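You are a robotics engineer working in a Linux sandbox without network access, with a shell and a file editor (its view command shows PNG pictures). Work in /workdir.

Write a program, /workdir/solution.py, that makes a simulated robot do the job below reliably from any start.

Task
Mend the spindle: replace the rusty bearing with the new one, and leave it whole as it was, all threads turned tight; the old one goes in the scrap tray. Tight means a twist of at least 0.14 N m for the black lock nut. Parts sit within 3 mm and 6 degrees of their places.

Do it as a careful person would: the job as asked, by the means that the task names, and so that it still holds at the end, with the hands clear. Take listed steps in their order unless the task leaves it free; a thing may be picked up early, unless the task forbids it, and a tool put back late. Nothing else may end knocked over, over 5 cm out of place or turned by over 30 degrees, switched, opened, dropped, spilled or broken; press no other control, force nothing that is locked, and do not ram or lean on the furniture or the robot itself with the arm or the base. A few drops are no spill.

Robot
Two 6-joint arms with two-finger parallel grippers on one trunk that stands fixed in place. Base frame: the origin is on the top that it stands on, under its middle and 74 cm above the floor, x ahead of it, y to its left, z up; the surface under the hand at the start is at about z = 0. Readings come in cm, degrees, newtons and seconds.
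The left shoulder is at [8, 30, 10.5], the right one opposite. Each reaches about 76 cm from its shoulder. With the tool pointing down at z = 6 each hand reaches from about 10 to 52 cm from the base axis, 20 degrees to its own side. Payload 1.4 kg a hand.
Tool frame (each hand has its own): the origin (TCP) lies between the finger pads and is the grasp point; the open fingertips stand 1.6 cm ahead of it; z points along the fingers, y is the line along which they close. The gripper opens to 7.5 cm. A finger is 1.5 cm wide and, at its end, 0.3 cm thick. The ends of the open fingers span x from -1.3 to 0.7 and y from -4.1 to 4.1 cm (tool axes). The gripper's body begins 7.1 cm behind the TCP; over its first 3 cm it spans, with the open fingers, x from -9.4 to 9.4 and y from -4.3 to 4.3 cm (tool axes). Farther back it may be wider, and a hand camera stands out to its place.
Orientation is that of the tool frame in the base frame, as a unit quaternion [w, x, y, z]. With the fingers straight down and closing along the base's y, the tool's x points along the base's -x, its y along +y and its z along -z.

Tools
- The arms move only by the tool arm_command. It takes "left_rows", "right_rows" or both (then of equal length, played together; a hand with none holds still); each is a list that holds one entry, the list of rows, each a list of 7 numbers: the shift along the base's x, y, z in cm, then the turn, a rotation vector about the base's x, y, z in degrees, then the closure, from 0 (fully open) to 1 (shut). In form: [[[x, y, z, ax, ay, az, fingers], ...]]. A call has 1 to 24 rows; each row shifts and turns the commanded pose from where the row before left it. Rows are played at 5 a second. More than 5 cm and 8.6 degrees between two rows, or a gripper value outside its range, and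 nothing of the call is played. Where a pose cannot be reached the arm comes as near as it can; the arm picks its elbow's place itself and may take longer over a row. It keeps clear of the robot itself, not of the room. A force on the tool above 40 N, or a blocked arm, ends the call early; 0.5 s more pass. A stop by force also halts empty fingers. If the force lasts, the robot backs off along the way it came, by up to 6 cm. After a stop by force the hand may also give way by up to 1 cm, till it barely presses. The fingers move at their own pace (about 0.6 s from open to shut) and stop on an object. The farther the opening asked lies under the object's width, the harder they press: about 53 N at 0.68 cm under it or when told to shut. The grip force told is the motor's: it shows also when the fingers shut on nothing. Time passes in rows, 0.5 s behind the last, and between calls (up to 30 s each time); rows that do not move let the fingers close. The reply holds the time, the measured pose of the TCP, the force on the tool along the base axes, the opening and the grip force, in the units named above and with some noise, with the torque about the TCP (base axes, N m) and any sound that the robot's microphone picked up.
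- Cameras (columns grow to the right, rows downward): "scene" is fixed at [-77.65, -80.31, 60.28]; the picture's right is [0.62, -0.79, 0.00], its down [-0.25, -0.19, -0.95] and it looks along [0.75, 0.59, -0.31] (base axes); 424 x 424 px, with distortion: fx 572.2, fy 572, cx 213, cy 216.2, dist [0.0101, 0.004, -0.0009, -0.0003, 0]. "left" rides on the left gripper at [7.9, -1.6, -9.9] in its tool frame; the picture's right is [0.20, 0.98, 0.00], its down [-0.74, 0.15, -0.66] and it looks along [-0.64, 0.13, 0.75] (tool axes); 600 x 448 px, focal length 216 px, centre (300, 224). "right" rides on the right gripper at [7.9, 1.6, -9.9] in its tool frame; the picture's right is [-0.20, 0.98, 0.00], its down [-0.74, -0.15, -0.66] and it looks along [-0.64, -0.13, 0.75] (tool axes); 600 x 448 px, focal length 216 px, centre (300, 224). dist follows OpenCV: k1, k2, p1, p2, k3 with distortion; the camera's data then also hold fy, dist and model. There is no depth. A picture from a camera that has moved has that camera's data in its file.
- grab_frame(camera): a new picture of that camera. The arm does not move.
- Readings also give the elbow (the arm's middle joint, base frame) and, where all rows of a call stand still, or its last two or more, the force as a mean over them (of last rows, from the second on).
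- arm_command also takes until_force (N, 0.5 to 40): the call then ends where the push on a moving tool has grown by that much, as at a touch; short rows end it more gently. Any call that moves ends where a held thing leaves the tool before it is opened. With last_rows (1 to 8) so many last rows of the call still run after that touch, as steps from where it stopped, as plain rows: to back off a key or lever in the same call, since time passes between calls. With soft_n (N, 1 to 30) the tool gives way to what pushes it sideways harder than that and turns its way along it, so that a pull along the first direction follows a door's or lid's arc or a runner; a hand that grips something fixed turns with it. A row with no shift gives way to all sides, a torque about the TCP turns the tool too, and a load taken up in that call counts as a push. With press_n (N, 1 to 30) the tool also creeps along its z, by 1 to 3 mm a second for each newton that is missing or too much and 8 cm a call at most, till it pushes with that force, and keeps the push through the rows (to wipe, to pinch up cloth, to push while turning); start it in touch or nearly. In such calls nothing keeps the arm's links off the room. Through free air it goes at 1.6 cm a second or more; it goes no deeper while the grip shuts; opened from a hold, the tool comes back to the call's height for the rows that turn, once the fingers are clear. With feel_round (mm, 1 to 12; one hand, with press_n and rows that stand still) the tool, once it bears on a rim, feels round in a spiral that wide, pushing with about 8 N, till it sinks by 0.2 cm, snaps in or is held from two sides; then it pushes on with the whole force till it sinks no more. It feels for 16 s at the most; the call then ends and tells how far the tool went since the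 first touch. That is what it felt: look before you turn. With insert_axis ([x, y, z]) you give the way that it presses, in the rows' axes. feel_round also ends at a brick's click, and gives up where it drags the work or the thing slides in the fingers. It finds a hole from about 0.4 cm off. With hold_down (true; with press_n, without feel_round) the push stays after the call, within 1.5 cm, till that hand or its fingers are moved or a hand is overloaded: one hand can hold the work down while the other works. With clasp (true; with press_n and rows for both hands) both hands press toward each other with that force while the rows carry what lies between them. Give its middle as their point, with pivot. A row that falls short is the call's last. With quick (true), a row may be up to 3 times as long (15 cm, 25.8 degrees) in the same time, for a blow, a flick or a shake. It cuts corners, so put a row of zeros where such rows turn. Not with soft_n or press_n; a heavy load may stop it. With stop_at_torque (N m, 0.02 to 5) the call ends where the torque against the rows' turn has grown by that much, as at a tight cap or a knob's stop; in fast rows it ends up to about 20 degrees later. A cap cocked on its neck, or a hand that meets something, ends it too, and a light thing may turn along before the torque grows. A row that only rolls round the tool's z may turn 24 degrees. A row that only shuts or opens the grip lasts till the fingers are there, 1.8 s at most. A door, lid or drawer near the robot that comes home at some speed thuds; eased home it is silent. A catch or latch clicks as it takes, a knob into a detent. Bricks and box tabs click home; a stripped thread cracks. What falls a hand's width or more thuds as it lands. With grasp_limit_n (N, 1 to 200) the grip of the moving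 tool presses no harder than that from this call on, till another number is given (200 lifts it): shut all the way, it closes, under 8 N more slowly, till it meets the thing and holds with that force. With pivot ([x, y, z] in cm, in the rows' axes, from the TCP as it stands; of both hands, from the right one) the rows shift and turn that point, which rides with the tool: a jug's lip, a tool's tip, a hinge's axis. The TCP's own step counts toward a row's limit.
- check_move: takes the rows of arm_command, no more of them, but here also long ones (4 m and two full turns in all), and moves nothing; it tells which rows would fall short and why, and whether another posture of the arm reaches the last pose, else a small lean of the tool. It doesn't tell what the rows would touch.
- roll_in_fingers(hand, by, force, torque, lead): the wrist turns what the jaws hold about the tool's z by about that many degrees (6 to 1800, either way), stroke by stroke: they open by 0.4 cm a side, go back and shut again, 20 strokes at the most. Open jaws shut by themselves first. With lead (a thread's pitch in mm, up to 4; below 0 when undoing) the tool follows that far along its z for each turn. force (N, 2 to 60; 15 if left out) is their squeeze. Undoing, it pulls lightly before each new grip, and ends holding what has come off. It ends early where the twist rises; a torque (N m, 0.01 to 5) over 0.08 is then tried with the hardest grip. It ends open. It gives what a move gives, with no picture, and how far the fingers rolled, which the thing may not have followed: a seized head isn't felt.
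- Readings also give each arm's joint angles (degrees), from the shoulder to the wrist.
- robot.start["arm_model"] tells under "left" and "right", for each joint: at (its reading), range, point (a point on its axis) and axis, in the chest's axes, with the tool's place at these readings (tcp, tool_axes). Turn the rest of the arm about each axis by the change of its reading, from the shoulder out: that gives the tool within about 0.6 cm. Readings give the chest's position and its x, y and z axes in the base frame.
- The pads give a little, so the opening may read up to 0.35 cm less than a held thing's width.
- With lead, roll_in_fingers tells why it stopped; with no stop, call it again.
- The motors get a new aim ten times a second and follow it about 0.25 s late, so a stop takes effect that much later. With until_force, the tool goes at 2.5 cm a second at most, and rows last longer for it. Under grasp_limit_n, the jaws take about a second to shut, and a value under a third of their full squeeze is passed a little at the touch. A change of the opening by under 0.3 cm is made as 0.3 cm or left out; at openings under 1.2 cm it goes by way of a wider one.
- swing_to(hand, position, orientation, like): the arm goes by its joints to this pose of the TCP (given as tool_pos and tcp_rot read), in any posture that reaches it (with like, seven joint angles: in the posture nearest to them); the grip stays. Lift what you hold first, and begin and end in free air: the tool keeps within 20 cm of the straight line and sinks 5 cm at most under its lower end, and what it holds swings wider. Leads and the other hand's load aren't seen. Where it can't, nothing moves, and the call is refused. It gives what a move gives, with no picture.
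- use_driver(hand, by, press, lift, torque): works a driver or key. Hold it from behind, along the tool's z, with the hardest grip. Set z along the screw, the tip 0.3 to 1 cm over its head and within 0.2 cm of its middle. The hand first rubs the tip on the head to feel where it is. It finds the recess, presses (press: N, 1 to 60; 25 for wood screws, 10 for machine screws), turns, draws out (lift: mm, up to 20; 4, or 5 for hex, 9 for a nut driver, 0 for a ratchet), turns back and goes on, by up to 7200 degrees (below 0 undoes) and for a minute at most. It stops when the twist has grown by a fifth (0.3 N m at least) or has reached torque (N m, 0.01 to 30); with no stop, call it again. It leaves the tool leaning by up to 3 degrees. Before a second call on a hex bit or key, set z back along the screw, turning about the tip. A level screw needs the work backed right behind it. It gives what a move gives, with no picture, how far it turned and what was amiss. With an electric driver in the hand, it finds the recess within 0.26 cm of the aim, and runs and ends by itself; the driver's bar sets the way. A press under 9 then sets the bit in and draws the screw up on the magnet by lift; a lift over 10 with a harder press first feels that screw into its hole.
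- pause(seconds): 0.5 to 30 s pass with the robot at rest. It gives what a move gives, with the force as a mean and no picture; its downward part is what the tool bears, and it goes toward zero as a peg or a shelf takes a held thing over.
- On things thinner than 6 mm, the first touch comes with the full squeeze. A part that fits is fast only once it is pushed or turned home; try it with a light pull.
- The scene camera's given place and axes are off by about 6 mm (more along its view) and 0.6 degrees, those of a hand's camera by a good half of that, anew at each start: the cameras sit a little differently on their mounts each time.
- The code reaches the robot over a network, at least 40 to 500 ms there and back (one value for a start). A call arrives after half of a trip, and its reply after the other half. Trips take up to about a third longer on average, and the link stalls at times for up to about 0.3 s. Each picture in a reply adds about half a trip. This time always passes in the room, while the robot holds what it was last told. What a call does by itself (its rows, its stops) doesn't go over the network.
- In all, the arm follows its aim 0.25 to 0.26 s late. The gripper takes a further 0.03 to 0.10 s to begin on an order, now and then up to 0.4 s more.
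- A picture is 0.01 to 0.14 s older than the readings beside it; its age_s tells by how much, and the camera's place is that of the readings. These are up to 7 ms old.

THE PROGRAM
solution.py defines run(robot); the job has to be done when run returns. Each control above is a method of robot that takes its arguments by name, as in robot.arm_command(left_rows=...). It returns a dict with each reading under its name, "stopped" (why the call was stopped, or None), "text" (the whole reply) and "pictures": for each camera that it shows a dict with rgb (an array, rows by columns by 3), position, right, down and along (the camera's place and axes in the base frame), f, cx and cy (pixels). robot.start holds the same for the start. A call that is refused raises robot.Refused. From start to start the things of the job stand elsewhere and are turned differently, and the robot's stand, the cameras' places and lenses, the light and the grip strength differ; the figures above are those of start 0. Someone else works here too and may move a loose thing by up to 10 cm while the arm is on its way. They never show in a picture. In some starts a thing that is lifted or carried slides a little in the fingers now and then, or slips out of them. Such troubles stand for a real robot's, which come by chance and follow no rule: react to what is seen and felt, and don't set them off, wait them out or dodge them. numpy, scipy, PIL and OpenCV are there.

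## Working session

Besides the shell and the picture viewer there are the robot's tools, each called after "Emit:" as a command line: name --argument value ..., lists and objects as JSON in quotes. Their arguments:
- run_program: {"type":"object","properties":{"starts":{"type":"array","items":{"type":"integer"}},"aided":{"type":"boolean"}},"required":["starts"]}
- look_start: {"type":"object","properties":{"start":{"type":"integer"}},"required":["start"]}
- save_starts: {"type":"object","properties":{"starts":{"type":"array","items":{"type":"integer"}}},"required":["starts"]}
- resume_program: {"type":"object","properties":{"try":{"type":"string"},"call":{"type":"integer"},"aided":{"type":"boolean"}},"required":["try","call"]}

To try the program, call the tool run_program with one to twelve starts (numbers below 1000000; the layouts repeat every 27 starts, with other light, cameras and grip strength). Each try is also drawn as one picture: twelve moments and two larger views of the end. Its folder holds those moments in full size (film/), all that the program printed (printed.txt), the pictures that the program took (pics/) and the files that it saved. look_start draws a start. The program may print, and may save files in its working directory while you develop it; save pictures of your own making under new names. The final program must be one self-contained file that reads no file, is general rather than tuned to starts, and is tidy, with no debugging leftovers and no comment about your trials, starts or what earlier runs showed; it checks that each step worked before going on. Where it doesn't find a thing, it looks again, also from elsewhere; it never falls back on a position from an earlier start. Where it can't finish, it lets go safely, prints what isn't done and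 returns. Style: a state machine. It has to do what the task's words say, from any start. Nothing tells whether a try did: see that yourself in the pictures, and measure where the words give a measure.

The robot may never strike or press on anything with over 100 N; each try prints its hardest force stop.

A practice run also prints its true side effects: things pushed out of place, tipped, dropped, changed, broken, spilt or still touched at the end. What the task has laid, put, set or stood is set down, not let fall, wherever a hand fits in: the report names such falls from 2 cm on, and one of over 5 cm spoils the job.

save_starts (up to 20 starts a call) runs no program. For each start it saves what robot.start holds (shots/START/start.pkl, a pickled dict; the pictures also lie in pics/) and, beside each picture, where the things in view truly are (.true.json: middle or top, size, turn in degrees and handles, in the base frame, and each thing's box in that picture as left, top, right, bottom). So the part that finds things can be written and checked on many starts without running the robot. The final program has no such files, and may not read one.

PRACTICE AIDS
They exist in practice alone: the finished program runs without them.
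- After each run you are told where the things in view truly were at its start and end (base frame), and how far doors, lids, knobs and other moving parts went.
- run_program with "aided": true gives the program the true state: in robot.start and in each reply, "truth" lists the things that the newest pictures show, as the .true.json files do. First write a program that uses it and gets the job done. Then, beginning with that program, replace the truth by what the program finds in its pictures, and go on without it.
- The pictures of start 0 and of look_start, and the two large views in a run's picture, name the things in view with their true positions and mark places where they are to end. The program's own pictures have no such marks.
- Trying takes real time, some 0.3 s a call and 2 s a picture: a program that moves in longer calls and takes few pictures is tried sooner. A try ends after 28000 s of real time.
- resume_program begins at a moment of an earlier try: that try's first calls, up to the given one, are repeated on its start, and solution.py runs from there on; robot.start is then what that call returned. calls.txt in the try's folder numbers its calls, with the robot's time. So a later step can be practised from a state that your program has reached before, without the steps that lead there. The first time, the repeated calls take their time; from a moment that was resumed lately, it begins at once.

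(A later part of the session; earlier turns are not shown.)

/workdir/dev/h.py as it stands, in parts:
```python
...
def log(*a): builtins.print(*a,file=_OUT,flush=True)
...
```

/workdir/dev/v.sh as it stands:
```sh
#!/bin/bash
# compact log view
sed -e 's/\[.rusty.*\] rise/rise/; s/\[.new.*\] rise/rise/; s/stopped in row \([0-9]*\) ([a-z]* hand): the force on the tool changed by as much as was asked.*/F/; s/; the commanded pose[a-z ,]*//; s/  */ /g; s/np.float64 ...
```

```bash
cd /workdir; cat src/a_geometry.py; cp -r src src_050; ./mk.sh dev/h.py
```

```text
"""Mend the spindle: strip it, scrap the rusty bearing, fit the new one and build it up again.

Lengths are in cm and angles in degrees. The arms' readings are not exact, so each hand camera is
located against the spindle, which calibrates that arm; parts are found by fitting their edges.
"""
from collections import Counter, namedtuple
from contextlib import suppress
from functools import cached_property
from itertools import cycle, product

import cv2
import numpy as np
from scipy.spatial import ConvexHull
from scipy.spatial.transform import Rotation

UP = np.array([0., 0., 1.])


# ---------------------------------------------------------------------------------- geometry

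def turn(vector):
    """Rotation matrix of a rotation vector in degrees."""
    return cv2.Rodrigues(np.radians(np.asarray(vector, float)))[0]


def turn_vector(matrix):
    return np.degrees(Rotation.from_matrix(matrix).as_rotvec())


def unit(v):
    return v / (np.linalg.norm(v, axis=-1, keepdims=True) + 1e-12)


def bearing_of(v):
    return np.degrees(np.arctan2(v[1], v[0]))


def span(a, b):
    """The distance between two points, seen from above."""
    return np.hypot(a[..., 0] - b[..., 0], a[..., 1] - b[..., 1])


def at_height(point, z):
    return np.array([point[0], point[1], z], float)


def along_sight(eye, point, z):
    """Where the line from eye through a point has the height z."""
    return eye + (point - eye) * (eye[2] - z) / (eye[2] - point[2])


def lattice(*axes):
    return np.stack(np.meshgrid(*axes, indexing="ij"), -1).reshape(-1, len(axes)).astype(float)


def within(reach, step):
    return step * np.arange(-int(reach / step), int(reach / step) + 1)


def pointing_down(yaw, pitch):
    """Tool axes with the fingers down, leaning by pitch toward the direction yaw."""
    return turn([0, 0, yaw]) @ turn([0, -pitch, 0]) @ np.diag([-1., 1., -1.])


class Pose:
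    """A frame: its origin p and its axes, the columns of R."""

    def __init__(self, p=(0, 0, 0), R=None):
        self.p = np.array(p, float)
        self.R = np.eye(3) if R is None else R

    def __matmul__(self, other):
        return Pose(self.apply(other.p), self.R @ other.R)

    def apply(self, points):
        return np.asarray(points, float) @ self.R.T + self.p

    def inverse(self):
        return Pose(-self.R.T @ self.p, self.R.T)

    def shifted(self, shift):
        return Pose(self.p + shift, self.R)

    def plus(self, step):
        """Shifted by step[:3] and turned about its own origin by step[3:], in the outer axes."""
        return Pose(self.p + step[:3], turn(step[3:]) @ self.R)

    def minus(self, other):
        return np.r_[self.p - other.p, turn_vector(self.R @ other.R.T)]


def jacobian(function, x, step=1e-3):
    base = function(x)
    return np.array([(function(x + step * e) - base) / step for e in np.eye(len(x))]).T


class Chain:
    """Forward and inverse kinematics of one arm."""

    def __init__(self, start, hand):
        model = start["arm_model"][hand]
        chest = Pose(start["chest position"], np.array(start["chest axes"], float).T)
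        used = np.linalg.norm(model["axis"], axis=1) > 0.5
        self.home = np.array(model["at"], float)[used]
        self.limits = np.array(model["range"], float)[used]
        self.points = chest.apply(np.array(model["point"])[used])
        self.axes = unit(np.array(model["axis"])[used]) @ chest.R.T
        axes = Rotation.from_matrix(np.array(model["tool_axes"]).T).as_matrix()
        self.tool = chest @ Pose(model["tcp"], axes)
        self.base = self.points[0] * [1, 1, 0]

    def links(self, q):
        """The tool's pose, and a point on and the axis of each joint."""
        R, t, points, axes = np.eye(3), np.zeros(3), [], []
        for axis, point, angle in zip(self.axes, self.points, q - self.home):
            points.append(R @ point + t)
            axes.append(R @ axis)
            step = turn(axis * angle)
            t, R = t + R @ (point - step @ point), R @ step
        return Pose(t, R) @ self.tool, np.array(points), np.array(axes)

    def forward(self, q):
        return self.links(q)[0]

    def inverse(self, goal, q):
        """Joint angles for a pose, searched from q, or None."""
        for _ in range(50):
            pose, points, axes = self.links(q)
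            error = goal.minus(pose) * [1, 1, 1, .3, .3, .3]
            if np.linalg.norm(error) < 1e-3:
                return q
            J = np.vstack([np.radians(np.cross(axes, pose.p - points).T), .3 * axes.T])
            step = J.T @ np.linalg.solve(J @ J.T + 1e-4 * np.eye(6), error)
            q = q + step * min(1, 20 / np.abs(step).max())
        return None

    def margin(self, q):
        return np.minimum(q - self.limits[:, 0], self.limits[:, 1] - q).min()
```

Emit:
run_program --starts '[108,109,110,111,112,113,114,115,116,117,118,119]'

```text
start 108: the program ran to its end; ended at 908 s after 482 calls; force stops 0; side effects: none; picture: runs/051_start108/film.png
truly, at the start (base frame, cm): new bearing middle [24.2, 21.0, 0.7], turned 67.0 degrees; steel spacer sleeve middle [14.0, -5.0, 9.3], turned -90.0 degrees; red bearing middle [14.0, -5.0, 10.6], turned -90.0 degrees; black flinger ring middle [14.0, -5.0, 11.7], turned -90.0 degrees; toothed pulley middle [14.0, -5.0, 12.9], turned -90.0 degrees; brass thrust collar middle [14.0, -5.0, 14.1], turned -90.0 degrees; black lock nut middle [14.0, -5.0, 15.2], turned -90.0 degrees; rusty bearing middle [14.0, -5.0, 7.9], turned -90.0 degrees; scrap top [21.0, -35.0, 0.4], turned -90.0 degrees; oil can middle [47.0, 40.0, 9.3], turned -90.0 degrees; leaflet middle [44.6, -13.8, 13.3], turned -106.0 degrees; scrap tray middle [21.0, -35.0, 1.5], turned -90.0 degrees; yellow-marked valve body middle [34.5, -53.0, 2.5], turned -90.0 degrees
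truly, at the end (base frame, cm): new bearing middle [14.0, -5.0, 7.9], turned -2.0 degrees; steel spacer sleeve middle [14.0, -5.0, 9.3], turned -90.0 degrees; red bearing middle [14.0, -5.0, 10.6], turned -92.0 degrees; black flinger ring middle [14.0, -5.0, 11.7], turned -92.0 degrees; toothed pulley middle [14.0, -5.0, 12.9], turned -92.0 degrees; brass thrust collar middle [14.0, -5.0, 14.1], turned -43.0 degrees; black lock nut middle [14.0, -5.0, 15.2], turned 164.0 degrees; rusty bearing middle [20.4, -34.9, 1.1], turned 142.0 degrees; scrap top [21.0, -35.0, 0.4], turned -90.0 degrees; scrap tray middle [21.0, -35.0, 1.5], turned -90.0 degrees; leaflet middle [44.6, -13.8, 13.3], turned -106.0 degrees; oil can middle [47.0, 40.0, 9.3], turned -90.0 degrees; yellow-marked valve body middle [34.5, -53.0, 2.5], turned -90.0 degrees
park: the left arm was stopped on its way
The spindle is mended and the rusty bearing is in the scrap tray.

start 109: the program ran to its end; ended at 860 s after 501 calls; force stops 0; side effects: none; picture: runs/051_start109/film.png
truly, at the start (base frame, cm): new bearing middle [7.5, 8.2, 0.7], turned 159.0 degrees; steel spacer sleeve middle [14.0, -5.0, 9.3], turned -90.0 degrees; red bearing middle [14.0, -5.0, 10.6], turned -90.0 degrees; black flinger ring middle [14.0, -5.0, 11.7], turned -90.0 degrees; toothed pulley middle [14.0, -5.0, 12.9], turned -90.0 degrees; brass thrust collar middle [14.0, -5.0, 14.1], turned -90.0 degrees; black lock nut middle [14.0, -5.0, 15.2], turned -90.0 degrees; rusty bearing middle [14.0, -5.0, 7.9], turned -90.0 degrees; scrap top [21.0, -35.0, 0.4], turned -90.0 degrees; oil can middle [47.0, 40.0, 9.3], turned -90.0 degrees; scrap tray middle [21.0, -35.0, 1.5],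 turned -90.0 degrees; leaflet middle [45.0, -8.4, 13.3], turned -102.0 degrees; yellow-marked valve body middle [34.5, -53.0, 2.5], turned -90.0 degrees
truly, at the end (base frame, cm): new bearing middle [14.0, -5.0, 7.9], turned 140.0 degrees; steel spacer sleeve middle [14.0, -5.0, 9.3], turned -101.0 degrees; red bearing middle [14.0, -5.0, 10.6], turned -118.0 degrees; black flinger ring middle [14.0, -5.0, 11.7], turned -148.0 degrees; toothed pulley middle [14.0, -5.0, 12.9], turned 180.0 degrees; brass thrust collar middle [14.0, -5.0, 14.1], turned 180.0 degrees; black lock nut middle [14.0, -5.0, 15.2], turned 178.0 degrees; rusty bearing middle [20.6, -35.3, 1.1], turned 158.0 degrees; scrap top [21.0, -35.0, 0.4], turned -90.0 degrees; scrap tray middle [21.0, -35.0, 1.5], turned -90.0 degrees; oil can middle [47.0, 40.0, 9.3], turned -90.0 degrees; yellow-marked valve body middle [34.5, -53.0, 2.5], turned -90.0 degrees; leaflet middle [45.0, -8.4, 13.3], turned -102.0 degrees
The spindle is mended and the rusty bearing is in the scrap tray.

start 110: the program ran to its end; ended at 1060 s after 577 calls; force stops 0; side effects: none; picture: runs/051_start110/film.png
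truly, at the start (base frame, cm): new bearing middle [5.1, 15.5, 0.7], turned 68.0 degrees; steel spacer sleeve middle [14.0, -5.0, 9.3], turned -90.0 degrees; red bearing middle [14.0, -5.0, 10.6], turned -90.0 degrees; black flinger ring middle [14.0, -5.0, 11.7], turned -90.0 degrees; toothed pulley middle [14.0, -5.0, 12.9], turned -90.0 degrees; brass thrust collar middle [14.0, -5.0, 14.1], turned -90.0 degrees; black lock nut middle [14.0, -5.0, 15.2], turned -90.0 degrees; rusty bearing middle [14.0, -5.0, 7.9], turned -90.0 degrees; scrap top [21.0, -35.0, 0.4], turned -90.0 degrees; oil can middle [47.0, 40.0, 9.3], turned -90.0 degrees; scrap tray middle [21.0, -35.0, 1.5], turned -90.0 degrees; yellow-marked valve body middle [34.5, -53.0, 2.5], turned -90.0 degrees; leaflet middle [43.7, 6.1, 13.3], turned -95.0 degrees
truly, at the end (base frame, cm): new bearing middle [14.0, -5.0, 7.9], turned 58.0 degrees; steel spacer sleeve middle [14.0, -5.0, 9.3], turned -91.0 degrees; red bearing middle [14.0, -5.0, 10.6], turned -87.0 degrees; black flinger ring middle [14.0, -5.0, 11.7], turned -88.0 degrees; toothed pulley middle [14.0, -5.0, 12.9], turned -84.0 degrees; brass thrust collar middle [14.0, -5.0, 14.1], turned -88.0 degrees; black lock nut middle [14.0, -5.0, 15.2], turned 163.0 degrees; rusty bearing middle [20.4, -35.1, 1.1], turned 156.0 degrees; scrap top [21.0, -35.0, 0.4], turned -90.0 degrees; scrap tray middle [21.0, -35.0, 1.5], turned -90.0 degrees; oil can middle [47.0, 40.0, 9.3], turned -90.0 degrees; yellow-marked valve body middle [34.5, -53.0, 2.5], turned -90.0 degrees; leaflet middle [43.7, 6.1, 13.3], turned -95.0 degrees
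put_on: the left arm was stopped on its way
tighten: the fingers missed the nut
The spindle is mended and the rusty bearing is in the scrap tray.

start 111: the program ran to its end; ended at 1087 s after 556 calls; force stops 0; side effects: none; picture: runs/051_start111/film.png
truly, at the start (base frame, cm): new bearing middle [4.9, 14.9, 0.7], turned -21.0 degrees; steel spacer sleeve middle [14.0, 5.0, 9.3], turned -90.0 degrees; red bearing middle [14.0, 5.0, 10.6], turned -90.0 degrees; black flinger ring middle [14.0, 5.0, 11.7], turned -90.0 degrees; toothed pulley middle [14.0, 5.0, 12.9], turned -90.0 degrees; brass thrust collar middle [14.0, 5.0, 14.1], turned -90.0 degrees; black lock nut middle [14.0, 5.0, 15.2], turned -90.0 degrees; rusty bearing middle [14.0, 5.0, 7.9], turned -90.0 degrees; scrap top [21.0, -25.0, 0.4], turned -90.0 degrees; scrap tray middle [21.0, -25.0, 1.5], turned -90.0 degrees; yellow-marked valve body middle [34.5, -43.0, 2.5], turned -90.0 degrees; oil can middle [47.0, 50.0, 9.3], turned -90.0 degrees; leaflet middle [40.8, -3.0, 13.3], turned -82.0 degrees
truly, at the end (base frame, cm): new bearing middle [14.0, 5.0, 7.9], turned -24.0 degrees; steel spacer sleeve middle [14.0, 5.0, 9.3], turned -85.0 degrees; red bearing middle [14.0, 5.0, 10.6], turned -86.0 degrees; black flinger ring middle [14.0, 5.0, 11.7], turned -85.0 degrees; toothed pulley middle [14.0, 5.0, 12.9], turned -89.0 degrees; brass thrust collar middle [14.0, 5.0, 14.1], turned -91.0 degrees; black lock nut middle [14.0, 5.0, 15.2], turned 161.0 degrees; rusty bearing middle [20.8, -25.2, 1.1], turned 176.0 degrees; scrap top [21.0, -25.0, 0.4], turned -90.0 degrees; scrap tray middle [21.0, -25.0, 1.5], turned -90.0 degrees; yellow-marked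 valve body middle [34.5, -43.0, 2.5], turned -90.0 degrees; oil can middle [47.0, 50.0, 9.3], turned -90.0 degrees; leaflet middle [40.8, -3.0, 13.3], turned -82.0 degrees
pick: the spacer sleeve was not seen in the fingers
pick: the flinger ring has left the fingers
The spindle is mended and the rusty bearing is in the scrap tray.

start 112: the program ran to its end; ended at 889 s after 500 calls; force stops 0; side effects: none; picture: runs/051_start112/film.png
truly, at the start (base frame, cm): new bearing middle [23.3, 3.6, 0.7], turned -91.0 degrees; steel spacer sleeve middle [14.0, -10.0, 9.3], turned -90.0 degrees; red bearing middle [14.0, -10.0, 10.6], turned -90.0 degrees; black flinger ring middle [14.0, -10.0, 11.7], turned -90.0 degrees; toothed pulley middle [14.0, -10.0, 12.9], turned -90.0 degrees; brass thrust collar middle [14.0, -10.0, 14.1], turned -90.0 degrees; black lock nut middle [14.0, -10.0, 15.2], turned -90.0 degrees; rusty bearing middle [14.0, -10.0, 7.9], turned -90.0 degrees; scrap top [21.0, -40.0, 0.4], turned -90.0 degrees; oil can middle [47.0, 35.0, 9.3], turned -90.0 degrees; scrap tray middle [21.0, -40.0, 1.5], turned -90.0 degrees; leaflet middle [42.8, -10.8, 13.3], turned -81.0 degrees; yellow-marked valve body middle [34.5, -58.0, 2.5], turned -90.0 degrees
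truly, at the end (base frame, cm): new bearing middle [14.0, -10.0, 7.9], turned -114.0 degrees; steel spacer sleeve middle [14.0, -10.0, 9.3], turned -91.0 degrees; red bearing middle [14.0, -10.0, 10.6], turned -92.0 degrees; black flinger ring middle [14.0, -10.0, 11.7], turned -93.0 degrees; toothed pulley middle [14.0, -10.0, 12.9], turned -91.0 degrees; brass thrust collar middle [14.0, -10.0, 14.1], turned -91.0 degrees; black lock nut middle [14.0, -10.0, 15.2], turned 169.0 degrees; rusty bearing middle [20.6, -39.9, 1.1], turned 149.0 degrees; scrap top [21.0, -40.0, 0.4], turned -90.0 degrees; scrap tray middle [21.0, -40.0, 1.5], turned -90.0 degrees; oil can middle [47.0, 35.0, 9.3], turned -90.0 degrees; leaflet middle [42.8, -10.8, 13.3], turned -81.0 degrees; yellow-marked valve body middle [34.5, -58.0, 2.5], turned -90.0 degrees
The spindle is mended and the rusty bearing is in the scrap tray.

start 113: the program ran to its end; ended at 862 s after 476 calls; force stops 0; side effects: none; picture: runs/051_start113/film.png
truly, at the start (base frame, cm): new bearing middle [17.4, 18.2, 0.7], turned 57.0 degrees; steel spacer sleeve middle [14.0, 5.0, 9.3], turned -90.0 degrees; red bearing middle [14.0, 5.0, 10.6], turned -90.0 degrees; black flinger ring middle [14.0, 5.0, 11.7], turned -90.0 degrees; toothed pulley middle [14.0, 5.0, 12.9], turned -90.0 degrees; brass thrust collar middle [14.0, 5.0, 14.1], turned -90.0 degrees; black lock nut middle [14.0, 5.0, 15.2], turned -90.0 degrees; rusty bearing middle [14.0, 5.0, 7.9], turned -90.0 degrees; scrap top [21.0, -25.0, 0.4], turned -90.0 degrees; yellow-marked valve body middle [34.5, -43.0, 2.5], turned -90.0 degrees; oil can middle [47.0, 50.0, 9.3], turned -90.0 degrees; scrap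 tray middle [21.0, -25.0, 1.5], turned -90.0 degrees; leaflet middle [45.5, 0.4, 13.3], turned -92.0 degrees
truly, at the end (base frame, cm): new bearing middle [14.0, 5.0, 7.9], turned -4.0 degrees; steel spacer sleeve middle [14.0, 5.0, 9.3], turned -89.0 degrees; red bearing middle [14.0, 5.0, 10.6], turned -88.0 degrees; black flinger ring middle [14.0, 5.0, 11.7], turned -88.0 degrees; toothed pulley middle [14.0, 5.0, 12.9], turned -72.0 degrees; brass thrust collar middle [14.0, 5.0, 14.1], turned -72.0 degrees; black lock nut middle [14.0, 5.0, 15.2], turned 143.0 degrees; rusty bearing middle [20.8, -25.1, 1.1], turned 175.0 degrees; scrap top [21.0, -25.0, 0.4], turned -90.0 degrees; scrap tray middle [21.0, -25.0, 1.5], turned -90.0 degrees; yellow-marked valve body middle [34.5, -43.0, 2.5], turned -90.0 degrees; oil can middle [47.0, 50.0, 9.3], turned -90.0 degrees; leaflet middle [45.5, 0.4, 13.3], turned -92.0 degrees
The spindle is mended and the rusty bearing is in the scrap tray.

start 114: the program ran to its end; ended at 1014 s after 535 calls; force stops 0; side effects: none; picture: runs/051_start114/film.png
truly, at the start (base frame, cm): new bearing middle [20.1, 17.6, 0.7], turned 180.0 degrees; steel spacer sleeve middle [14.0, -5.0, 9.3], turned -90.0 degrees; red bearing middle [14.0, -5.0, 10.6], turned -90.0 degrees; black flinger ring middle [14.0, -5.0, 11.7], turned -90.0 degrees; toothed pulley middle [14.0, -5.0, 12.9], turned -90.0 degrees; brass thrust collar middle [14.0, -5.0, 14.1], turned -90.0 degrees; black lock nut middle [14.0, -5.0, 15.2], turned -90.0 degrees; rusty bearing middle [14.0, -5.0, 7.9], turned -90.0 degrees; scrap top [21.0, -35.0, 0.4], turned -90.0 degrees; oil can middle [47.0, 40.0, 9.3],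 turned -90.0 degrees; scrap tray middle [21.0, -35.0, 1.5], turned -90.0 degrees; yellow-marked valve body middle [34.5, -53.0, 2.5], turned -90.0 degrees; leaflet middle [45.5, -4.2, 13.3], turned -82.0 degrees
truly, at the end (base frame, cm): new bearing middle [14.0, -5.0, 7.9], turned 122.0 degrees; steel spacer sleeve middle [14.0, -5.0, 9.3], turned -91.0 degrees; red bearing middle [14.0, -5.0, 10.6], turned -91.0 degrees; black flinger ring middle [14.0, -5.0, 11.7], turned -90.0 degrees; toothed pulley middle [14.0, -5.0, 12.9], turned -90.0 degrees; brass thrust collar middle [14.0, -5.0, 14.1], turned -90.0 degrees; black lock nut middle [14.0, -5.0, 15.2], turned 25.0 degrees; rusty bearing middle [21.0, -35.1, 1.1], turned 152.0 degrees; scrap top [21.0, -35.0, 0.4], turned -90.0 degrees; scrap tray middle [21.0, -35.0, 1.5], turned -90.0 degrees; oil can middle [47.0, 40.0, 9.3], turned -90.0 degrees; yellow-marked valve body middle [34.5, -53.0, 2.5], turned -90.0 degrees; leaflet middle [45.5, -4.2, 13.3], turned -82.0 degrees
The spindle is mended and the rusty bearing is in the scrap tray.

start 115: the program ran to its end; ended at 1000 s after 495 calls; force stops 0; side effects: none; picture: runs/051_start115/film.png
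truly, at the start (base frame, cm): new bearing middle [17.6, 7.9, 0.7], turned -54.0 degrees; steel spacer sleeve middle [14.0, -10.0, 9.3], turned -90.0 degrees; red bearing middle [14.0, -10.0, 10.6], turned -90.0 degrees; black flinger ring middle [14.0, -10.0, 11.7], turned -90.0 degrees; toothed pulley middle [14.0, -10.0, 12.9], turned -90.0 degrees; brass thrust collar middle [14.0, -10.0, 14.1], turned -90.0 degrees; black lock nut middle [14.0, -10.0, 15.2], turned -90.0 degrees; rusty bearing middle [14.0, -10.0, 7.9], turned -90.0 degrees; scrap top [21.0, -40.0, 0.4], turned -90.0 degrees; oil can middle [47.0, 35.0, 9.3], turned -90.0 degrees; scrap tray middle [21.0, -40.0, 1.5], turned -90.0 degrees; leaflet middle [47.7, -4.0, 13.3], turned -79.0 degrees; yellow-marked valve body middle [34.5, -58.0, 2.5], turned -90.0 degrees
truly, at the end (base frame, cm): new bearing middle [14.0, -10.0, 7.9], turned -67.0 degrees; steel spacer sleeve middle [14.0, -10.0, 9.3], turned -94.0 degrees; red bearing middle [14.0, -10.0, 10.6], turned -91.0 degrees; black flinger ring middle [14.0, -10.0, 11.7], turned -91.0 degrees; toothed pulley middle [14.0, -10.0, 12.9], turned -91.0 degrees; brass thrust collar middle [14.0, -10.0, 14.1], turned -92.0 degrees; black lock nut middle [14.0, -10.0, 15.2], turned 170.0 degrees; rusty bearing middle [20.5, -40.1, 1.1], turned 151.0 degrees; scrap top [21.0, -40.0, 0.4], turned -90.0 degrees; scrap tray middle [21.0, -40.0, 1.5], turned -90.0 degrees; oil can middle [47.0, 35.0, 9.3], turned -90.0 degrees; yellow-marked valve body middle [34.5, -58.0, 2.5], turned -90.0 degrees; leaflet middle [47.7, -4.0, 13.3], turned -79.0 degrees
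The spindle is mended and the rusty bearing is in the scrap tray.

start 116: the program ran to its end; ended at 1005 s after 561 calls; force stops 0; side effects: none; picture: runs/051_start116/film.png
truly, at the start (base frame, cm): new bearing middle [22.5, 5.6, 0.7], turned -17.0 degrees; steel spacer sleeve middle [14.0, -5.0, 9.3], turned -90.0 degrees; red bearing middle [14.0, -5.0, 10.6], turned -90.0 degrees; black flinger ring middle [14.0, -5.0, 11.7], turned -90.0 degrees; toothed pulley middle [14.0, -5.0, 12.9], turned -90.0 degrees; brass thrust collar middle [14.0, -5.0, 14.1], turned -90.0 degrees; black lock nut middle [14.0, -5.0, 15.2], turned -90.0 degrees; rusty bearing middle [14.0, -5.0, 7.9], turned -90.0 degrees; scrap top [21.0, -35.0, 0.4], turned -90.0 degrees; oil can middle [47.0, 40.0, 9.3], turned -90.0 degrees; scrap tray middle [21.0, -35.0, 1.5], turned -90.0 degrees; yellow-marked valve body middle [34.5, -53.0, 2.5], turned -90.0 degrees; leaflet middle [46.6, -3.9, 13.3], turned -79.0 degrees
truly, at the end (base frame, cm): new bearing middle [14.0, -5.0, 7.9], turned -36.0 degrees; steel spacer sleeve middle [14.0, -5.0, 9.3], turned -92.0 degrees; red bearing middle [14.0, -5.0, 10.6], turned -92.0 degrees; black flinger ring middle [14.0, -5.0, 11.7], turned -91.0 degrees; toothed pulley middle [14.0, -5.0, 12.9], turned -87.0 degrees; brass thrust collar middle [14.0, -5.0, 14.1], turned -88.0 degrees; black lock nut middle [14.0, -5.0, 15.2], turned 168.0 degrees; rusty bearing middle [20.3, -35.0, 1.1], turned 153.0 degrees; scrap top [21.0, -35.0, 0.4], turned -90.0 degrees; scrap tray middle [21.0, -35.0, 1.5], turned -90.0 degrees; oil can middle [47.0, 40.0, 9.3], turned -90.0 degrees; yellow-marked valve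 body middle [34.5, -53.0, 2.5], turned -90.0 degrees; leaflet middle [46.6, -3.9, 13.3], turned -79.0 degrees
put_on: the new bearing does not go down the shaft
The spindle is mended and the rusty bearing is in the scrap tray.

start 117: the program ran to its end; ended at 950 s after 558 calls; force stops 0; side effects: none; picture: runs/051_start117/film.png
truly, at the start (base frame, cm): new bearing middle [10.5, 15.0, 0.7], turned -56.0 degrees; steel spacer sleeve middle [14.0, -5.0, 9.3], turned -90.0 degrees; red bearing middle [14.0, -5.0, 10.6], turned -90.0 degrees; black flinger ring middle [14.0, -5.0, 11.7], turned -90.0 degrees; toothed pulley middle [14.0, -5.0, 12.9], turned -90.0 degrees; brass thrust collar middle [14.0, -5.0, 14.1], turned -90.0 degrees; black lock nut middle [14.0, -5.0, 15.2], turned -90.0 degrees; rusty bearing middle [14.0, -5.0, 7.9], turned -90.0 degrees; scrap top [21.0, -35.0, 0.4], turned -90.0 degrees; oil can middle [47.0, 40.0, 9.3], turned -90.0 degrees; scrap tray middle [21.0, -35.0, 1.5], turned -90.0 degrees; yellow-marked valve body middle [34.5, -53.0, 2.5], turned -90.0 degrees; leaflet middle [41.5, 3.0, 13.3], turned -94.0 degrees
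truly, at the end (base frame, cm): new bearing middle [14.0, -5.0, 7.9], turned -95.0 degrees; steel spacer sleeve middle [14.0, -5.0, 9.3], turned -71.0 degrees; red bearing middle [14.0, -5.0, 10.6], turned -91.0 degrees; black flinger ring middle [14.0, -5.0, 11.7], turned -90.0 degrees; toothed pulley middle [14.0, -5.0, 12.9], turned -88.0 degrees; brass thrust collar middle [14.0, -5.0, 14.1], turned -71.0 degrees; black lock nut middle [14.0, -5.0, 15.2], turned 161.0 degrees; rusty bearing middle [20.4, -35.1, 1.1], turned 143.0 degrees; scrap top [21.0, -35.0, 0.4], turned -90.0 degrees; scrap tray middle [21.0, -35.0, 1.5], turned -90.0 degrees; oil can middle [47.0, 40.0, 9.3], turned -90.0 degrees; yellow-marked valve body middle [34.5, -53.0, 2.5], turned -90.0 degrees; leaflet middle [41.5, 2.7, 13.3], turned -94.0 degrees
pick: the fingers missed the thrust collar
pick: the thrust collar is not where it was
The spindle is mended and the rusty bearing is in the scrap tray.

start 118: the program ran to its end; ended at 868 s after 498 calls; force stops 0; side effects: none; picture: runs/051_start118/film.png
truly, at the start (base frame, cm): new bearing middle [27.1, 1.3, 0.7], turned -159.0 degrees; steel spacer sleeve middle [14.0, -5.0, 9.3], turned -90.0 degrees; red bearing middle [14.0, -5.0, 10.6], turned -90.0 degrees; black flinger ring middle [14.0, -5.0, 11.7], turned -90.0 degrees; toothed pulley middle [14.0, -5.0, 12.9], turned -90.0 degrees; brass thrust collar middle [14.0, -5.0, 14.1], turned -90.0 degrees; black lock nut middle [14.0, -5.0, 15.2], turned -90.0 degrees; rusty bearing middle [14.0, -5.0, 7.9], turned -90.0 degrees; scrap top [21.0, -35.0, 0.4], turned -90.0 degrees; oil can middle [47.0, 40.0, 9.3], turned -90.0 degrees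; scrap tray middle [21.0, -35.0, 1.5], turned -90.0 degrees; yellow-marked valve body middle [34.5, -53.0, 2.5], turned -90.0 degrees; leaflet middle [45.3, -4.5, 13.3], turned -83.0 degrees
truly, at the end (base frame, cm): new bearing middle [14.0, -5.0, 7.9], turned 178.0 degrees; steel spacer sleeve middle [14.0, -5.0, 9.3], turned -90.0 degrees; red bearing middle [14.0, -5.0, 10.6], turned -123.0 degrees; black flinger ring middle [14.0, -5.0, 11.7], turned -88.0 degrees; toothed pulley middle [14.0, -5.0, 12.9], turned -89.0 degrees; brass thrust collar middle [14.0, -5.0, 14.1], turned -89.0 degrees; black lock nut middle [14.0, -5.0, 15.2], turned -50.0 degrees; rusty bearing middle [20.5, -35.0, 1.1], turned 156.0 degrees; scrap top [21.0, -35.0, 0.4], turned -90.0 degrees; scrap tray middle [21.0, -35.0, 1.5], turned -90.0 degrees; oil can middle [47.0, 40.0, 9.3], turned -90.0 degrees; yellow-marked valve body middle [34.5, -53.0, 2.5], turned -90.0 degrees; leaflet middle [45.3, -4.5, 13.3], turned -83.0 degrees
pick: the red bearing is not where it was
The spindle is mended and the rusty bearing is in the scrap tray.

start 119: the program ran to its end; ended at 987 s after 566 calls; force stops 0; side effects: none; picture: runs/051_start119/film.png
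truly, at the start (base frame, cm): new bearing middle [21.2, 34.8, 0.7], turned -89.0 degrees; steel spacer sleeve middle [14.0, 5.0, 9.3], turned -90.0 degrees; red bearing middle [14.0, 5.0, 10.6], turned -90.0 degrees; black flinger ring middle [14.0, 5.0, 11.7], turned -90.0 degrees; toothed pulley middle [14.0, 5.0, 12.9], turned -90.0 degrees; brass thrust collar middle [14.0, 5.0, 14.1], turned -90.0 degrees; black lock nut middle [14.0, 5.0, 15.2], turned -90.0 degrees; rusty bearing middle [14.0, 5.0, 7.9], turned -90.0 degrees; scrap top [21.0, -25.0, 0.4], turned -90.0 degrees; scrap tray middle [21.0, -25.0, 1.5], turned -90.0 degrees; yellow-marked valve body middle [34.5, -43.0, 2.5], turned -90.0 degrees; oil can middle [47.0, 50.0, 9.3], turned -90.0 degrees; leaflet middle [46.7, -3.8, 13.3], turned -97.0 degrees
truly, at the end (base frame, cm): new bearing middle [14.0, 5.0, 7.9], turned 149.0 degrees; steel spacer sleeve middle [14.0, 5.0, 9.3], turned -77.0 degrees; red bearing middle [14.0, 5.0, 10.6], turned -48.0 degrees; black flinger ring middle [14.0, 5.0, 11.7], turned -53.0 degrees; toothed pulley middle [14.0, 5.0, 12.9], turned -127.0 degrees; brass thrust collar middle [14.0, 5.0, 14.1], turned 107.0 degrees; black lock nut middle [14.0, 5.0, 15.2], turned 127.0 degrees; rusty bearing middle [21.1, -25.2, 1.1], turned -165.0 degrees; scrap top [21.0, -25.0, 0.4], turned -90.0 degrees; scrap tray middle [21.0, -25.0, 1.5], turned -90.0 degrees; yellow-marked valve body middle [34.5, -43.0, 2.5], turned -90.0 degrees; oil can middle [47.0, 50.0, 9.3], turned -90.0 degrees; leaflet middle [46.7, -3.8, 13.3], turned -97.0 degrees
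unscrew: the fingers missed the nut
pick: the fingers did not get round the new bearing
put_on: the new bearing does not go down the shaft
The spindle is mended and the rusty bearing is in the scrap tray.
```

```bash
cd /workdir; cat > dev/tr.sh <<'E'
#!/bin/bash
for r in "$@"; do echo "### $r"; dev/v.sh $r/log.txt | grep -v "settle\|frame keys" | sed 's/np.float32//g; s/ cpu.*//; s/ S \[.*//' | grep -B${B:-7} -A${A:-2} '!!!' | cut -c1-165; done
E
chmod +x dev/tr.sh; B=8 A=3 dev/tr.sh runs/051_start119 runs/051_start116;  B=6 A=1 dev/tr.sh runs/051_start110 runs/051_start111
```

```text
### runs/051_start119
 spindle 33 True sup 0.71/729 [0.17 0.03 -0. 0.25 -0.07 -0.]
 tray [20.86 -25.75 0.23] -2 sup 0.73/74 None
== unscrew call 39 t 87.1 right rise 0.00 load None
 spindle 42 True sup 0.52/714 [-0.05 -0.03 0.04 0.17 -0.15 -0.05]
 slide 44 True 15 miss [-0.12 0.13 -0.15] tcp-S [-0.12 0.13 15.65] lag [-0.09 0.26 -0.17] F [-1.4 1.5 -0.1] w 5.78/0
 spindle 45 True sup 0.55/700 [0.01 -0.12 -0.03 -0.23 -0.38 -0.08]
 shaft 45 lock nut [0. 0. 14.45] rate 0.73 
 spans lock nut 4.47
!!! unscrew: the fingers missed the nut
== recover call 47 t 104.3 left rise 0.00 load None
 slide 49 True 25 miss [-0.06 -0.05 0.19] tcp-S [-0.26 0.01 19.49] lag [0.11 -0.14 0.56] F [0.5 -0.8 -1.] w 5.28/0
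== unscrew call 49 t 108.4 left rise 0.00 load None
--
 match 233 new bearing [21.84 34.82 -0.13] from [22.36 35.23 0.55] rate 0.79 sup 0.53/190 
 match 235 new bearing [21.93 34.75 -0.26] from [21.84 34.82 0.57] rate 0.73 sup 0.41/191 
 STOP 237 None ["left hand out of reach, approached as far as the arm can: row 2 (row 2: the arm would meet the robot's body; short by 0.4 cm and 0.0 degrees)"]
 slide 237 False 12 miss [-0.07 -0.12 1.6] tcp [21.44 34.32 3.49] lag [0. 0. 0.] F [0.2 1.2 2.] w 6.45/0
 STOP 238 None ["left hand out of reach, approached as far as the arm can: row 1 (row 1: the arm would meet the robot's body; short by 1.1 cm and 1.0 degrees)"]
 STOP 239 None ["left hand out of reach, approached as far as the arm can: row 1 (row 1: the arm would meet the robot's body; short by 1.1 cm and 0.0 degrees)"]
 STOP 240 None ["left hand out of reach, approached as far as the arm can: row 1 (row 1: the arm would meet the robot's body; short by 1.1 cm and 1.0 degrees)"]
 STOP 241 None ["left hand out of reach, approached as far as the arm can: row 1 (row 1: the arm would meet the robot's body; short by 1.2 cm and 1.0 degrees)"]
!!! pick: the fingers did not get round the new bearing
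== recover call 241 t 472.3 left [] rise 0.00 load None
 slide 243 True 25 miss [0.07 -0.05 -0.27] tcp [21.49 34.25 4.73] lag [-0.04 0.06 0.59] F [-1.6 2. -1.9] w 7.25/0
== pick call 243 t 475.4 left [] rise 0.00 load None
--
 spindle 265 True sup 0.61/482 [0.05 0.02 -0.02 0.19 -0.17 -0.02]
 held 265 True rate 0.70 sup 0.56/179 [-0.08 -0.01 0.04 0.35] p [-0.09 0.02 1.28] pitch 26.5 load-S [-0.13 0.14 16.62] lag [-0.1 -0.47 0.63] F [0.1 0.4 -3.2] w 4.58/
 slide 269 True None miss [0.07 -0.12 1.06] load-S [0.09 -0.19 16.26] lag [-0.05 0.04 -0.96] F [-0.5 -1.3 7.3] w 4.58/54
 feel 0.25 load-S [0.38 -0.46 16.27] lag [-0.03 0.05 -0.3] F [-0.2 1. 1.3] w 4.58/54
 slide 271 True None miss [0.24 -0.43 1.2] load-S [0.27 -0.51 16.3] lag [-0.22 0.42 -1.2] F [0.9 -0.6 8.6] w 4.58/54
 feel 0.33 load-S [0.05 -0.53 16.28] lag [0.1 0.04 -0.26] F [-1.5 4.2 -0.7] w 4.58/54
 slide 273 True None miss [0. -0.59 1.02] load-S [0.03 -0.67 16.13] lag [0.04 0.42 -1.66] F [1.3 0.3 10.3] w 4.55/54
 feel 0.41 load-S [0.41 -0.47 16.17] lag [-0.01 0.07 -0.32] F [-2.2 1.3 -0.6] w 4.55/54
!!! put_on: the new bearing does not go down the shaft
== recover call 274 t 527.0 left [] rise 0.00 load new bearing
 slide 275 True 16 miss [-0.1 0.19 -0.55] load-S [-0.12 0.24 16.53] lag [-0.17 -0.21 0.31] F [-0.1 5.1 -7.3] w 4.55/53
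 slide 276 True 25 miss [0.08 -0.01 -0.05] load-S [-0.04 0.22 17.42] lag [-0.25 -0.18 0.36] F [-0.6 2.3 -4.6] w 4.55/53
--
 release tcp-S [-0.21 0.06 16.05] lag [0. 0. 0.] F [1.3 0.9 0.4] w 3.70/27 lag6 0.0 Tz -0.06
 spindle 550 True sup 0.50/705 [0.1 0.01 -0.01 0.2 0.09 0.24]
 shaft 550 lock nut [-0.08 0. 14.6] rate 0.74 
== tighten call 550 t 963.9 left rise 0.00 load None
 release tcp-S [0.13 0.18 15.75] lag [-0.13 -0.18 0.06] F [-1.3 4.4 0.7] w 3.58/48 lag6 -3.0 Tz 0.43
 spindle 563 True sup 0.50/695 [0.1 -0.21 0.02 -0.14 -0.27 0.38]
 shaft 563 lock nut [0. 0.08 14.5] rate 0.76 
== finish call 565 t 982.9 left rise 0.00 load None
!!! The spindle is mended and the rusty bearing is in the scrap tray.
END call 566 t 986.5 pics 120
### runs/051_start116
 spindle 242 True sup 0.65/465 [-0.04 -0.02 -0.02 0.1 -0.08 -0.09]
 held 242 True rate 0.75 sup 0.66/176 [-0.04 -0. 0.02 0.28] p [-0.19 0.03 1.33] pitch 25.4 load-S [0.04 -0.17 16.67] lag [-0.28 -0.35 0.97] F [0. 0.6 -3.1] w 4.55/54
 slide 248 True None miss [0.15 -0.39 1.16] load-S [0.18 -0.47 16.17] lag [-0.3 0.35 -1.08] F [0.6 -1.9 6.6] w 4.55/53
 feel 0.25 load-S [0.27 -0.36 16.15] lag [-0.21 0.33 -0.46] F [-0.7 2.1 0.8] w 4.55/53
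 slide 250 True None miss [0.13 -0.54 0.97] load-S [0.15 -0.61 15.94] lag [-0.37 0.32 -1.78] F [0.6 0.4 8.5] w 4.51/52
 feel 0.33 load-S [0.26 -0.44 15.98] lag [-0.27 0.39 -0.52] F [-0.1 3.7 -1.] w 4.51/52
 slide 252 True None miss [0.14 -0.52 1.08] load-S [0.16 -0.59 15.89] lag [-0.51 0.28 -1.89] F [0.6 -2.7 11.1] w 4.51/52
 feel 0.41 load-S [0.25 -0.55 15.92] lag [-0.29 0.01 -0.4] F [-2.2 5.3 -1.8] w 4.51/52
!!! put_on: the new bearing does not go down the shaft
== recover call 253 t 505.0 left [] rise 0.00 load new bearing
 slide 254 True 16 miss [0.19 0.09 -0.7] load-S [0.19 0.13 16.38] lag [-0.19 -0.01 0.36] F [-1.7 4.2 -4.4] w 4.51/52
 slide 256 True 16 miss [0.11 0.06 -0.6] load-S [0.11 0.09 16.49] lag [-0.46 0.02 1.07] F [0.7 -0.7 -2.2] w 4.51/51
--
 release tcp-S [0.33 0.03 15.67] lag [0. 0. 0.] F [-1.8 -0.4 -0.6] w 3.59/33 lag6 0.0 Tz -0.06
 spindle 538 True sup 0.66/688 [-0.02 0.08 0.07 0.14 -0.11 -0.15]
 shaft 538 lock nut [0. 0. 14.65] rate 0.72 
== tighten call 538 t 973.8 right rise 0.05 load None
 release tcp-S [-0.08 0.09 15.91] lag [0.08 -0.1 -0.07] F [-1.3 -3.9 0.3] w 3.55/50 lag6 2.9 Tz 0.45
 spindle 558 True sup 0.64/657 [0.06 -0.01 -0.02 -0.15 0.25 0.01]
 shaft 558 lock nut [0. 0. 14.65] rate 0.74 
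== finish call 560 t 1001.1 right rise 0.00 load None
!!! The spindle is mended and the rusty bearing is in the scrap tray.
END call 561 t 1004.8 pics 116
### runs/051_start110
 slide 336 True 12 miss [-0.13 -0.21 0.09] tcp [20.59 49.13 1.69] lag [0.24 -0.05 -0.46] F [-2.8 0.9 6.] w 6.02/0
 grip red bearing dw -0.20 [-0.08 -0. 1.45] pitch 24.9
 held 343 True rate 0.76 sup 0.60/163 [0.08 0.01 0.02 0.74] p [-0.16 0.01 1.47] pitch 25.6 load [20.67 49.44 2.31] lag [0.36 0.5 0.85] F [0.4 0.2 -3.9] w 4.00/53 
== put_on call 343 t 645.7 left rise 0.00 load red bearing
 STOP 344 stopped in row 4 (left hand): the held thing left the tool[]
 slide 344 False None miss [5.77 53.43 -7.46] load [20.44 49.31 9.72] lag [0. 0. 0.] F [-0.2 0.6 -0.1] w 3.10/0
!!! put_on: the left arm was stopped on its way
== recover call 344 t 648.2 left rise 0.00 load red bearing
--
 stroke 174 False rise 0.00 tcp-S [0.05 -0.07 15.88] lag [0. 0. 0.] F [-2.2 -0.7 -0.4] w 3.59/40 Tz -0.1
 release tcp-S [0.05 -0.07 15.88] lag [0. 0. 0.] F [-2.2 -0.7 -0.4] w 3.59/40 lag6 0.0 Tz -0.1
 spindle 546 True sup 0.58/691 [-0.06 0.12 0.03 -0.15 -0. -0.08]
 shaft 546 lock nut [0. -0.08 14.5] rate 0.75 
== tighten call 546 t 1006.8 right rise 0.00 load None
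 spans lock nut 3.94
!!! tighten: the fingers missed the nut
== recover call 550 t 1018.9 right rise 0.00 load None
--
 shaft 562 lock nut [-0.08 0. 14.5] rate 0.66 
== tighten call 562 t 1037.0 right rise 0.00 load None
 release tcp-S [-0.01 -0.05 15.79] lag [0.01 0.05 0.01] F [-0.1 -4.8 0.] w 3.64/56 lag6 4.5 Tz 0.59
 spindle 574 True sup 0.62/694 [0.03 0.04 -0.04 -0.13 0.24 -0.06]
 shaft 574 lock nut [0. 0. 14.65] rate 0.68 
== finish call 576 t 1056.0 right rise 0.00 load None
!!! The spindle is mended and the rusty bearing is in the scrap tray.
END call 577 t 1059.7 pics 119
### runs/051_start111
 plan (25, (0.0)) call 289
 match 291 spacer sleeve [34.29 40.18 -0.31] from [34.3 40.11 0.47] rate 0.78 sup 0.70/90 
 match 293 spacer sleeve [34.41 40.09 -0.29] from [34.29 40.18 0.39] rate 0.70 sup 0.53/90 
 slide 296 True 12 miss [-0.14 0.04 0.] tcp [33.77 39.95 1.65] lag [-0.14 0.29 -0.41] F [1.1 -1.5 2.3] w 4.80/0
 grip spacer sleeve dw -0.18 [-0.08 -0. 1.38] pitch 24.9
 held 299 False rate 0.74 sup 0.24/72 [0.93 -0.04 0.62 8.52] p [-0.08 -0. 1.38] pitch 24.9 load [34.23 40.28 2.42] lag [0.11 0.23 0.71] F [0.1 -0.3 -3.7] w 2.82/52 
!!! pick: the spacer sleeve was not seen in the fingers
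== recover call 299 t 613.4 left rise 0.00 load spacer sleeve
--
 match 361 flinger ring [22.92 48.53 -0.15] from [22.79 48.48 0.32] rate 0.82 sup 0.67/116 
 slide 365 True 12 miss [-0.27 0.01 0.18] tcp [22.29 48.15 1.82] lag [-0.1 0.15 -0.53] F [0.2 -0.3 7.2] w 6.79/0
 grip flinger ring dw -0.20 [0.06 -0. 1.55] pitch 25.0
 STOP 371 stopped in row 6 (left hand): the held thing left the tool[]
 slide 371 False None miss [0.04 -0.28 -0.25] load [22.59 48.57 2.61] lag [0. 0. 0.] F [1.1 0.4 -3.] w 3.88/0
 spans flinger ring 3.88
!!! pick: the flinger ring has left the fingers
== recover call 371 t 731.2 left rise 0.00 load flinger ring
--
 shaft 543 lock nut [0. 0. 14.65] rate 0.62 
== tighten call 543 t 1063.4 left rise 0.05 load None
 release tcp-S [0.02 0.14 15.84] lag [-0.02 -0.14 0.01] F [-1.1 3.2 -0.6] w 3.56/50 lag6 -2.2 Tz 0.38
 spindle 553 True sup 0.64/693 [0.12 -0.17 0.06 -0.28 -0.23 0.43]
 shaft 553 lock nut [0. 0. 14.5] rate 0.77 
== finish call 555 t 1082.8 left rise 0.00 load None
!!! The spindle is mended and the rusty bearing is in the scrap tray.
END call 556 t 1086.7 pics 115
```

```bash
cd /workdir; B=5 A=14 dev/tr.sh runs/051_start117 | head -42; grep -c "missed the nut" runs/0[2-5]*/printed.txt | grep -v ":0"; grep -c "does not go down" runs/0[2-5]*/printed.txt | grep -v ":0"
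```

```text
### runs/051_start117
 plan (25, (0.0)) call 412
 match 415 thrust collar [30.44 34.8 -0.28] from [30.46 34.76 0.19] rate 0.87 sup 0.81/89 
 match 417 thrust collar [30.5 34.65 -0.29] from [30.44 34.8 0.12] rate 0.81 sup 0.76/89 
 slide 421 True 12 miss [-0.21 -0.02 0.03] tcp [29.77 34.53 1.57] lag [0.12 -0.25 -0.4] F [-0.4 1.2 1.9] w 4.98/0
 spans thrust collar 2.08
!!! pick: the fingers missed the thrust collar
== recover call 424 t 708.8 left rise 0.00 load None
 slide 426 True 25 miss [-0.14 0.06 0.01] tcp [29.94 34.15 5.01] lag [0.17 0.19 0.38] F [0. 1.1 -3.4] w 5.38/0
== pick call 426 t 712.8 left rise 0.00 load None
 plan (25, (0.0)) call 427
 match 429 thrust collar None from [30.5 34.65 0.11] rate 0.03 sup 0.76/89 
!!! pick: the thrust collar is not where it was
== recover call 429 t 714.6 left rise 0.00 load None
 slide 431 True 25 miss [0.01 0. 0.01] tcp [29.85 34.65 9.14] lag [0.08 0.18 0.3] F [0.8 -1.2 -0.9] w 5.77/0
== find_part call 431 t 717.7 left rise 0.00 load None
 match 433 thrust collar [38.02 29.12 -0.33] from [37.39 29.38 0.4] rate 0.82 sup 0.84/88 
 is_new True thrust collar [38.02 29.12 0.07] None
== pick call 433 t 719.1 left rise 0.00 load None
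 plan (25, (0.0)) call 434
 match 436 thrust collar [38.24 28.9 -0.27] from [38.02 29.12 0.07] rate 0.88 sup 0.84/88 
 match 438 thrust collar [38.21 28.86 -0.24] from [38.24 28.9 0.13] rate 0.86 sup 0.80/88 
 slide 440 True 12 miss [-0.02 0.03 -0.06] tcp [37.66 28.91 1.53] lag [-0.23 -0.4 -0.66] F [-0.3 1.2 2.4] w 4.97/0
 grip thrust collar dw -0.14 [0.07 -0. 1.45] pitch 25.0
 held 443 True rate 0.73 sup 0.81/77 [0.1 -0.02 0.02 -1.] p [-0.03 -0.02 1.48] pitch 24.0 load [38.04 28.79 2.64] lag [0.34 -0.33 0.58] F [0.4 -0.4 -3.7] w 3.06/57 
== put_on call 443 t 731.5 left rise 0.00 load thrust collar
 spindle 446 True sup 0.72/576 [0.05 -0.02 -0.04 -0.05 0. 0.05]
--
== tighten call 543 t 927.4 right rise 0.00 load None
 release tcp-S [0.04 -0.03 15.79] lag [-0.04 0.03 0.01] F [1.3 -1.5 -0.6] w 3.61/54 lag6 3.4 Tz 0.48
 spindle 555 True sup 0.77/700 [0.04 -0.01 -0.09 -0.21 0.19 -0.08]
 shaft 555 lock nut [0. 0. 14.65] rate 0.69 
== finish call 557 t 946.3 right rise 0.00 load None
!!! The spindle is mended and the rusty bearing is in the scrap tray.
END call 558 t 949.9 pics 111
runs/026_start61/printed.txt:1
runs/051_start110/printed.txt:1
runs/051_start119/printed.txt:1
runs/026_start68/printed.txt:1
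runs/026_start79/printed.txt:1
runs/051_start116/printed.txt:1
runs/051_start119/printed.txt:1
```

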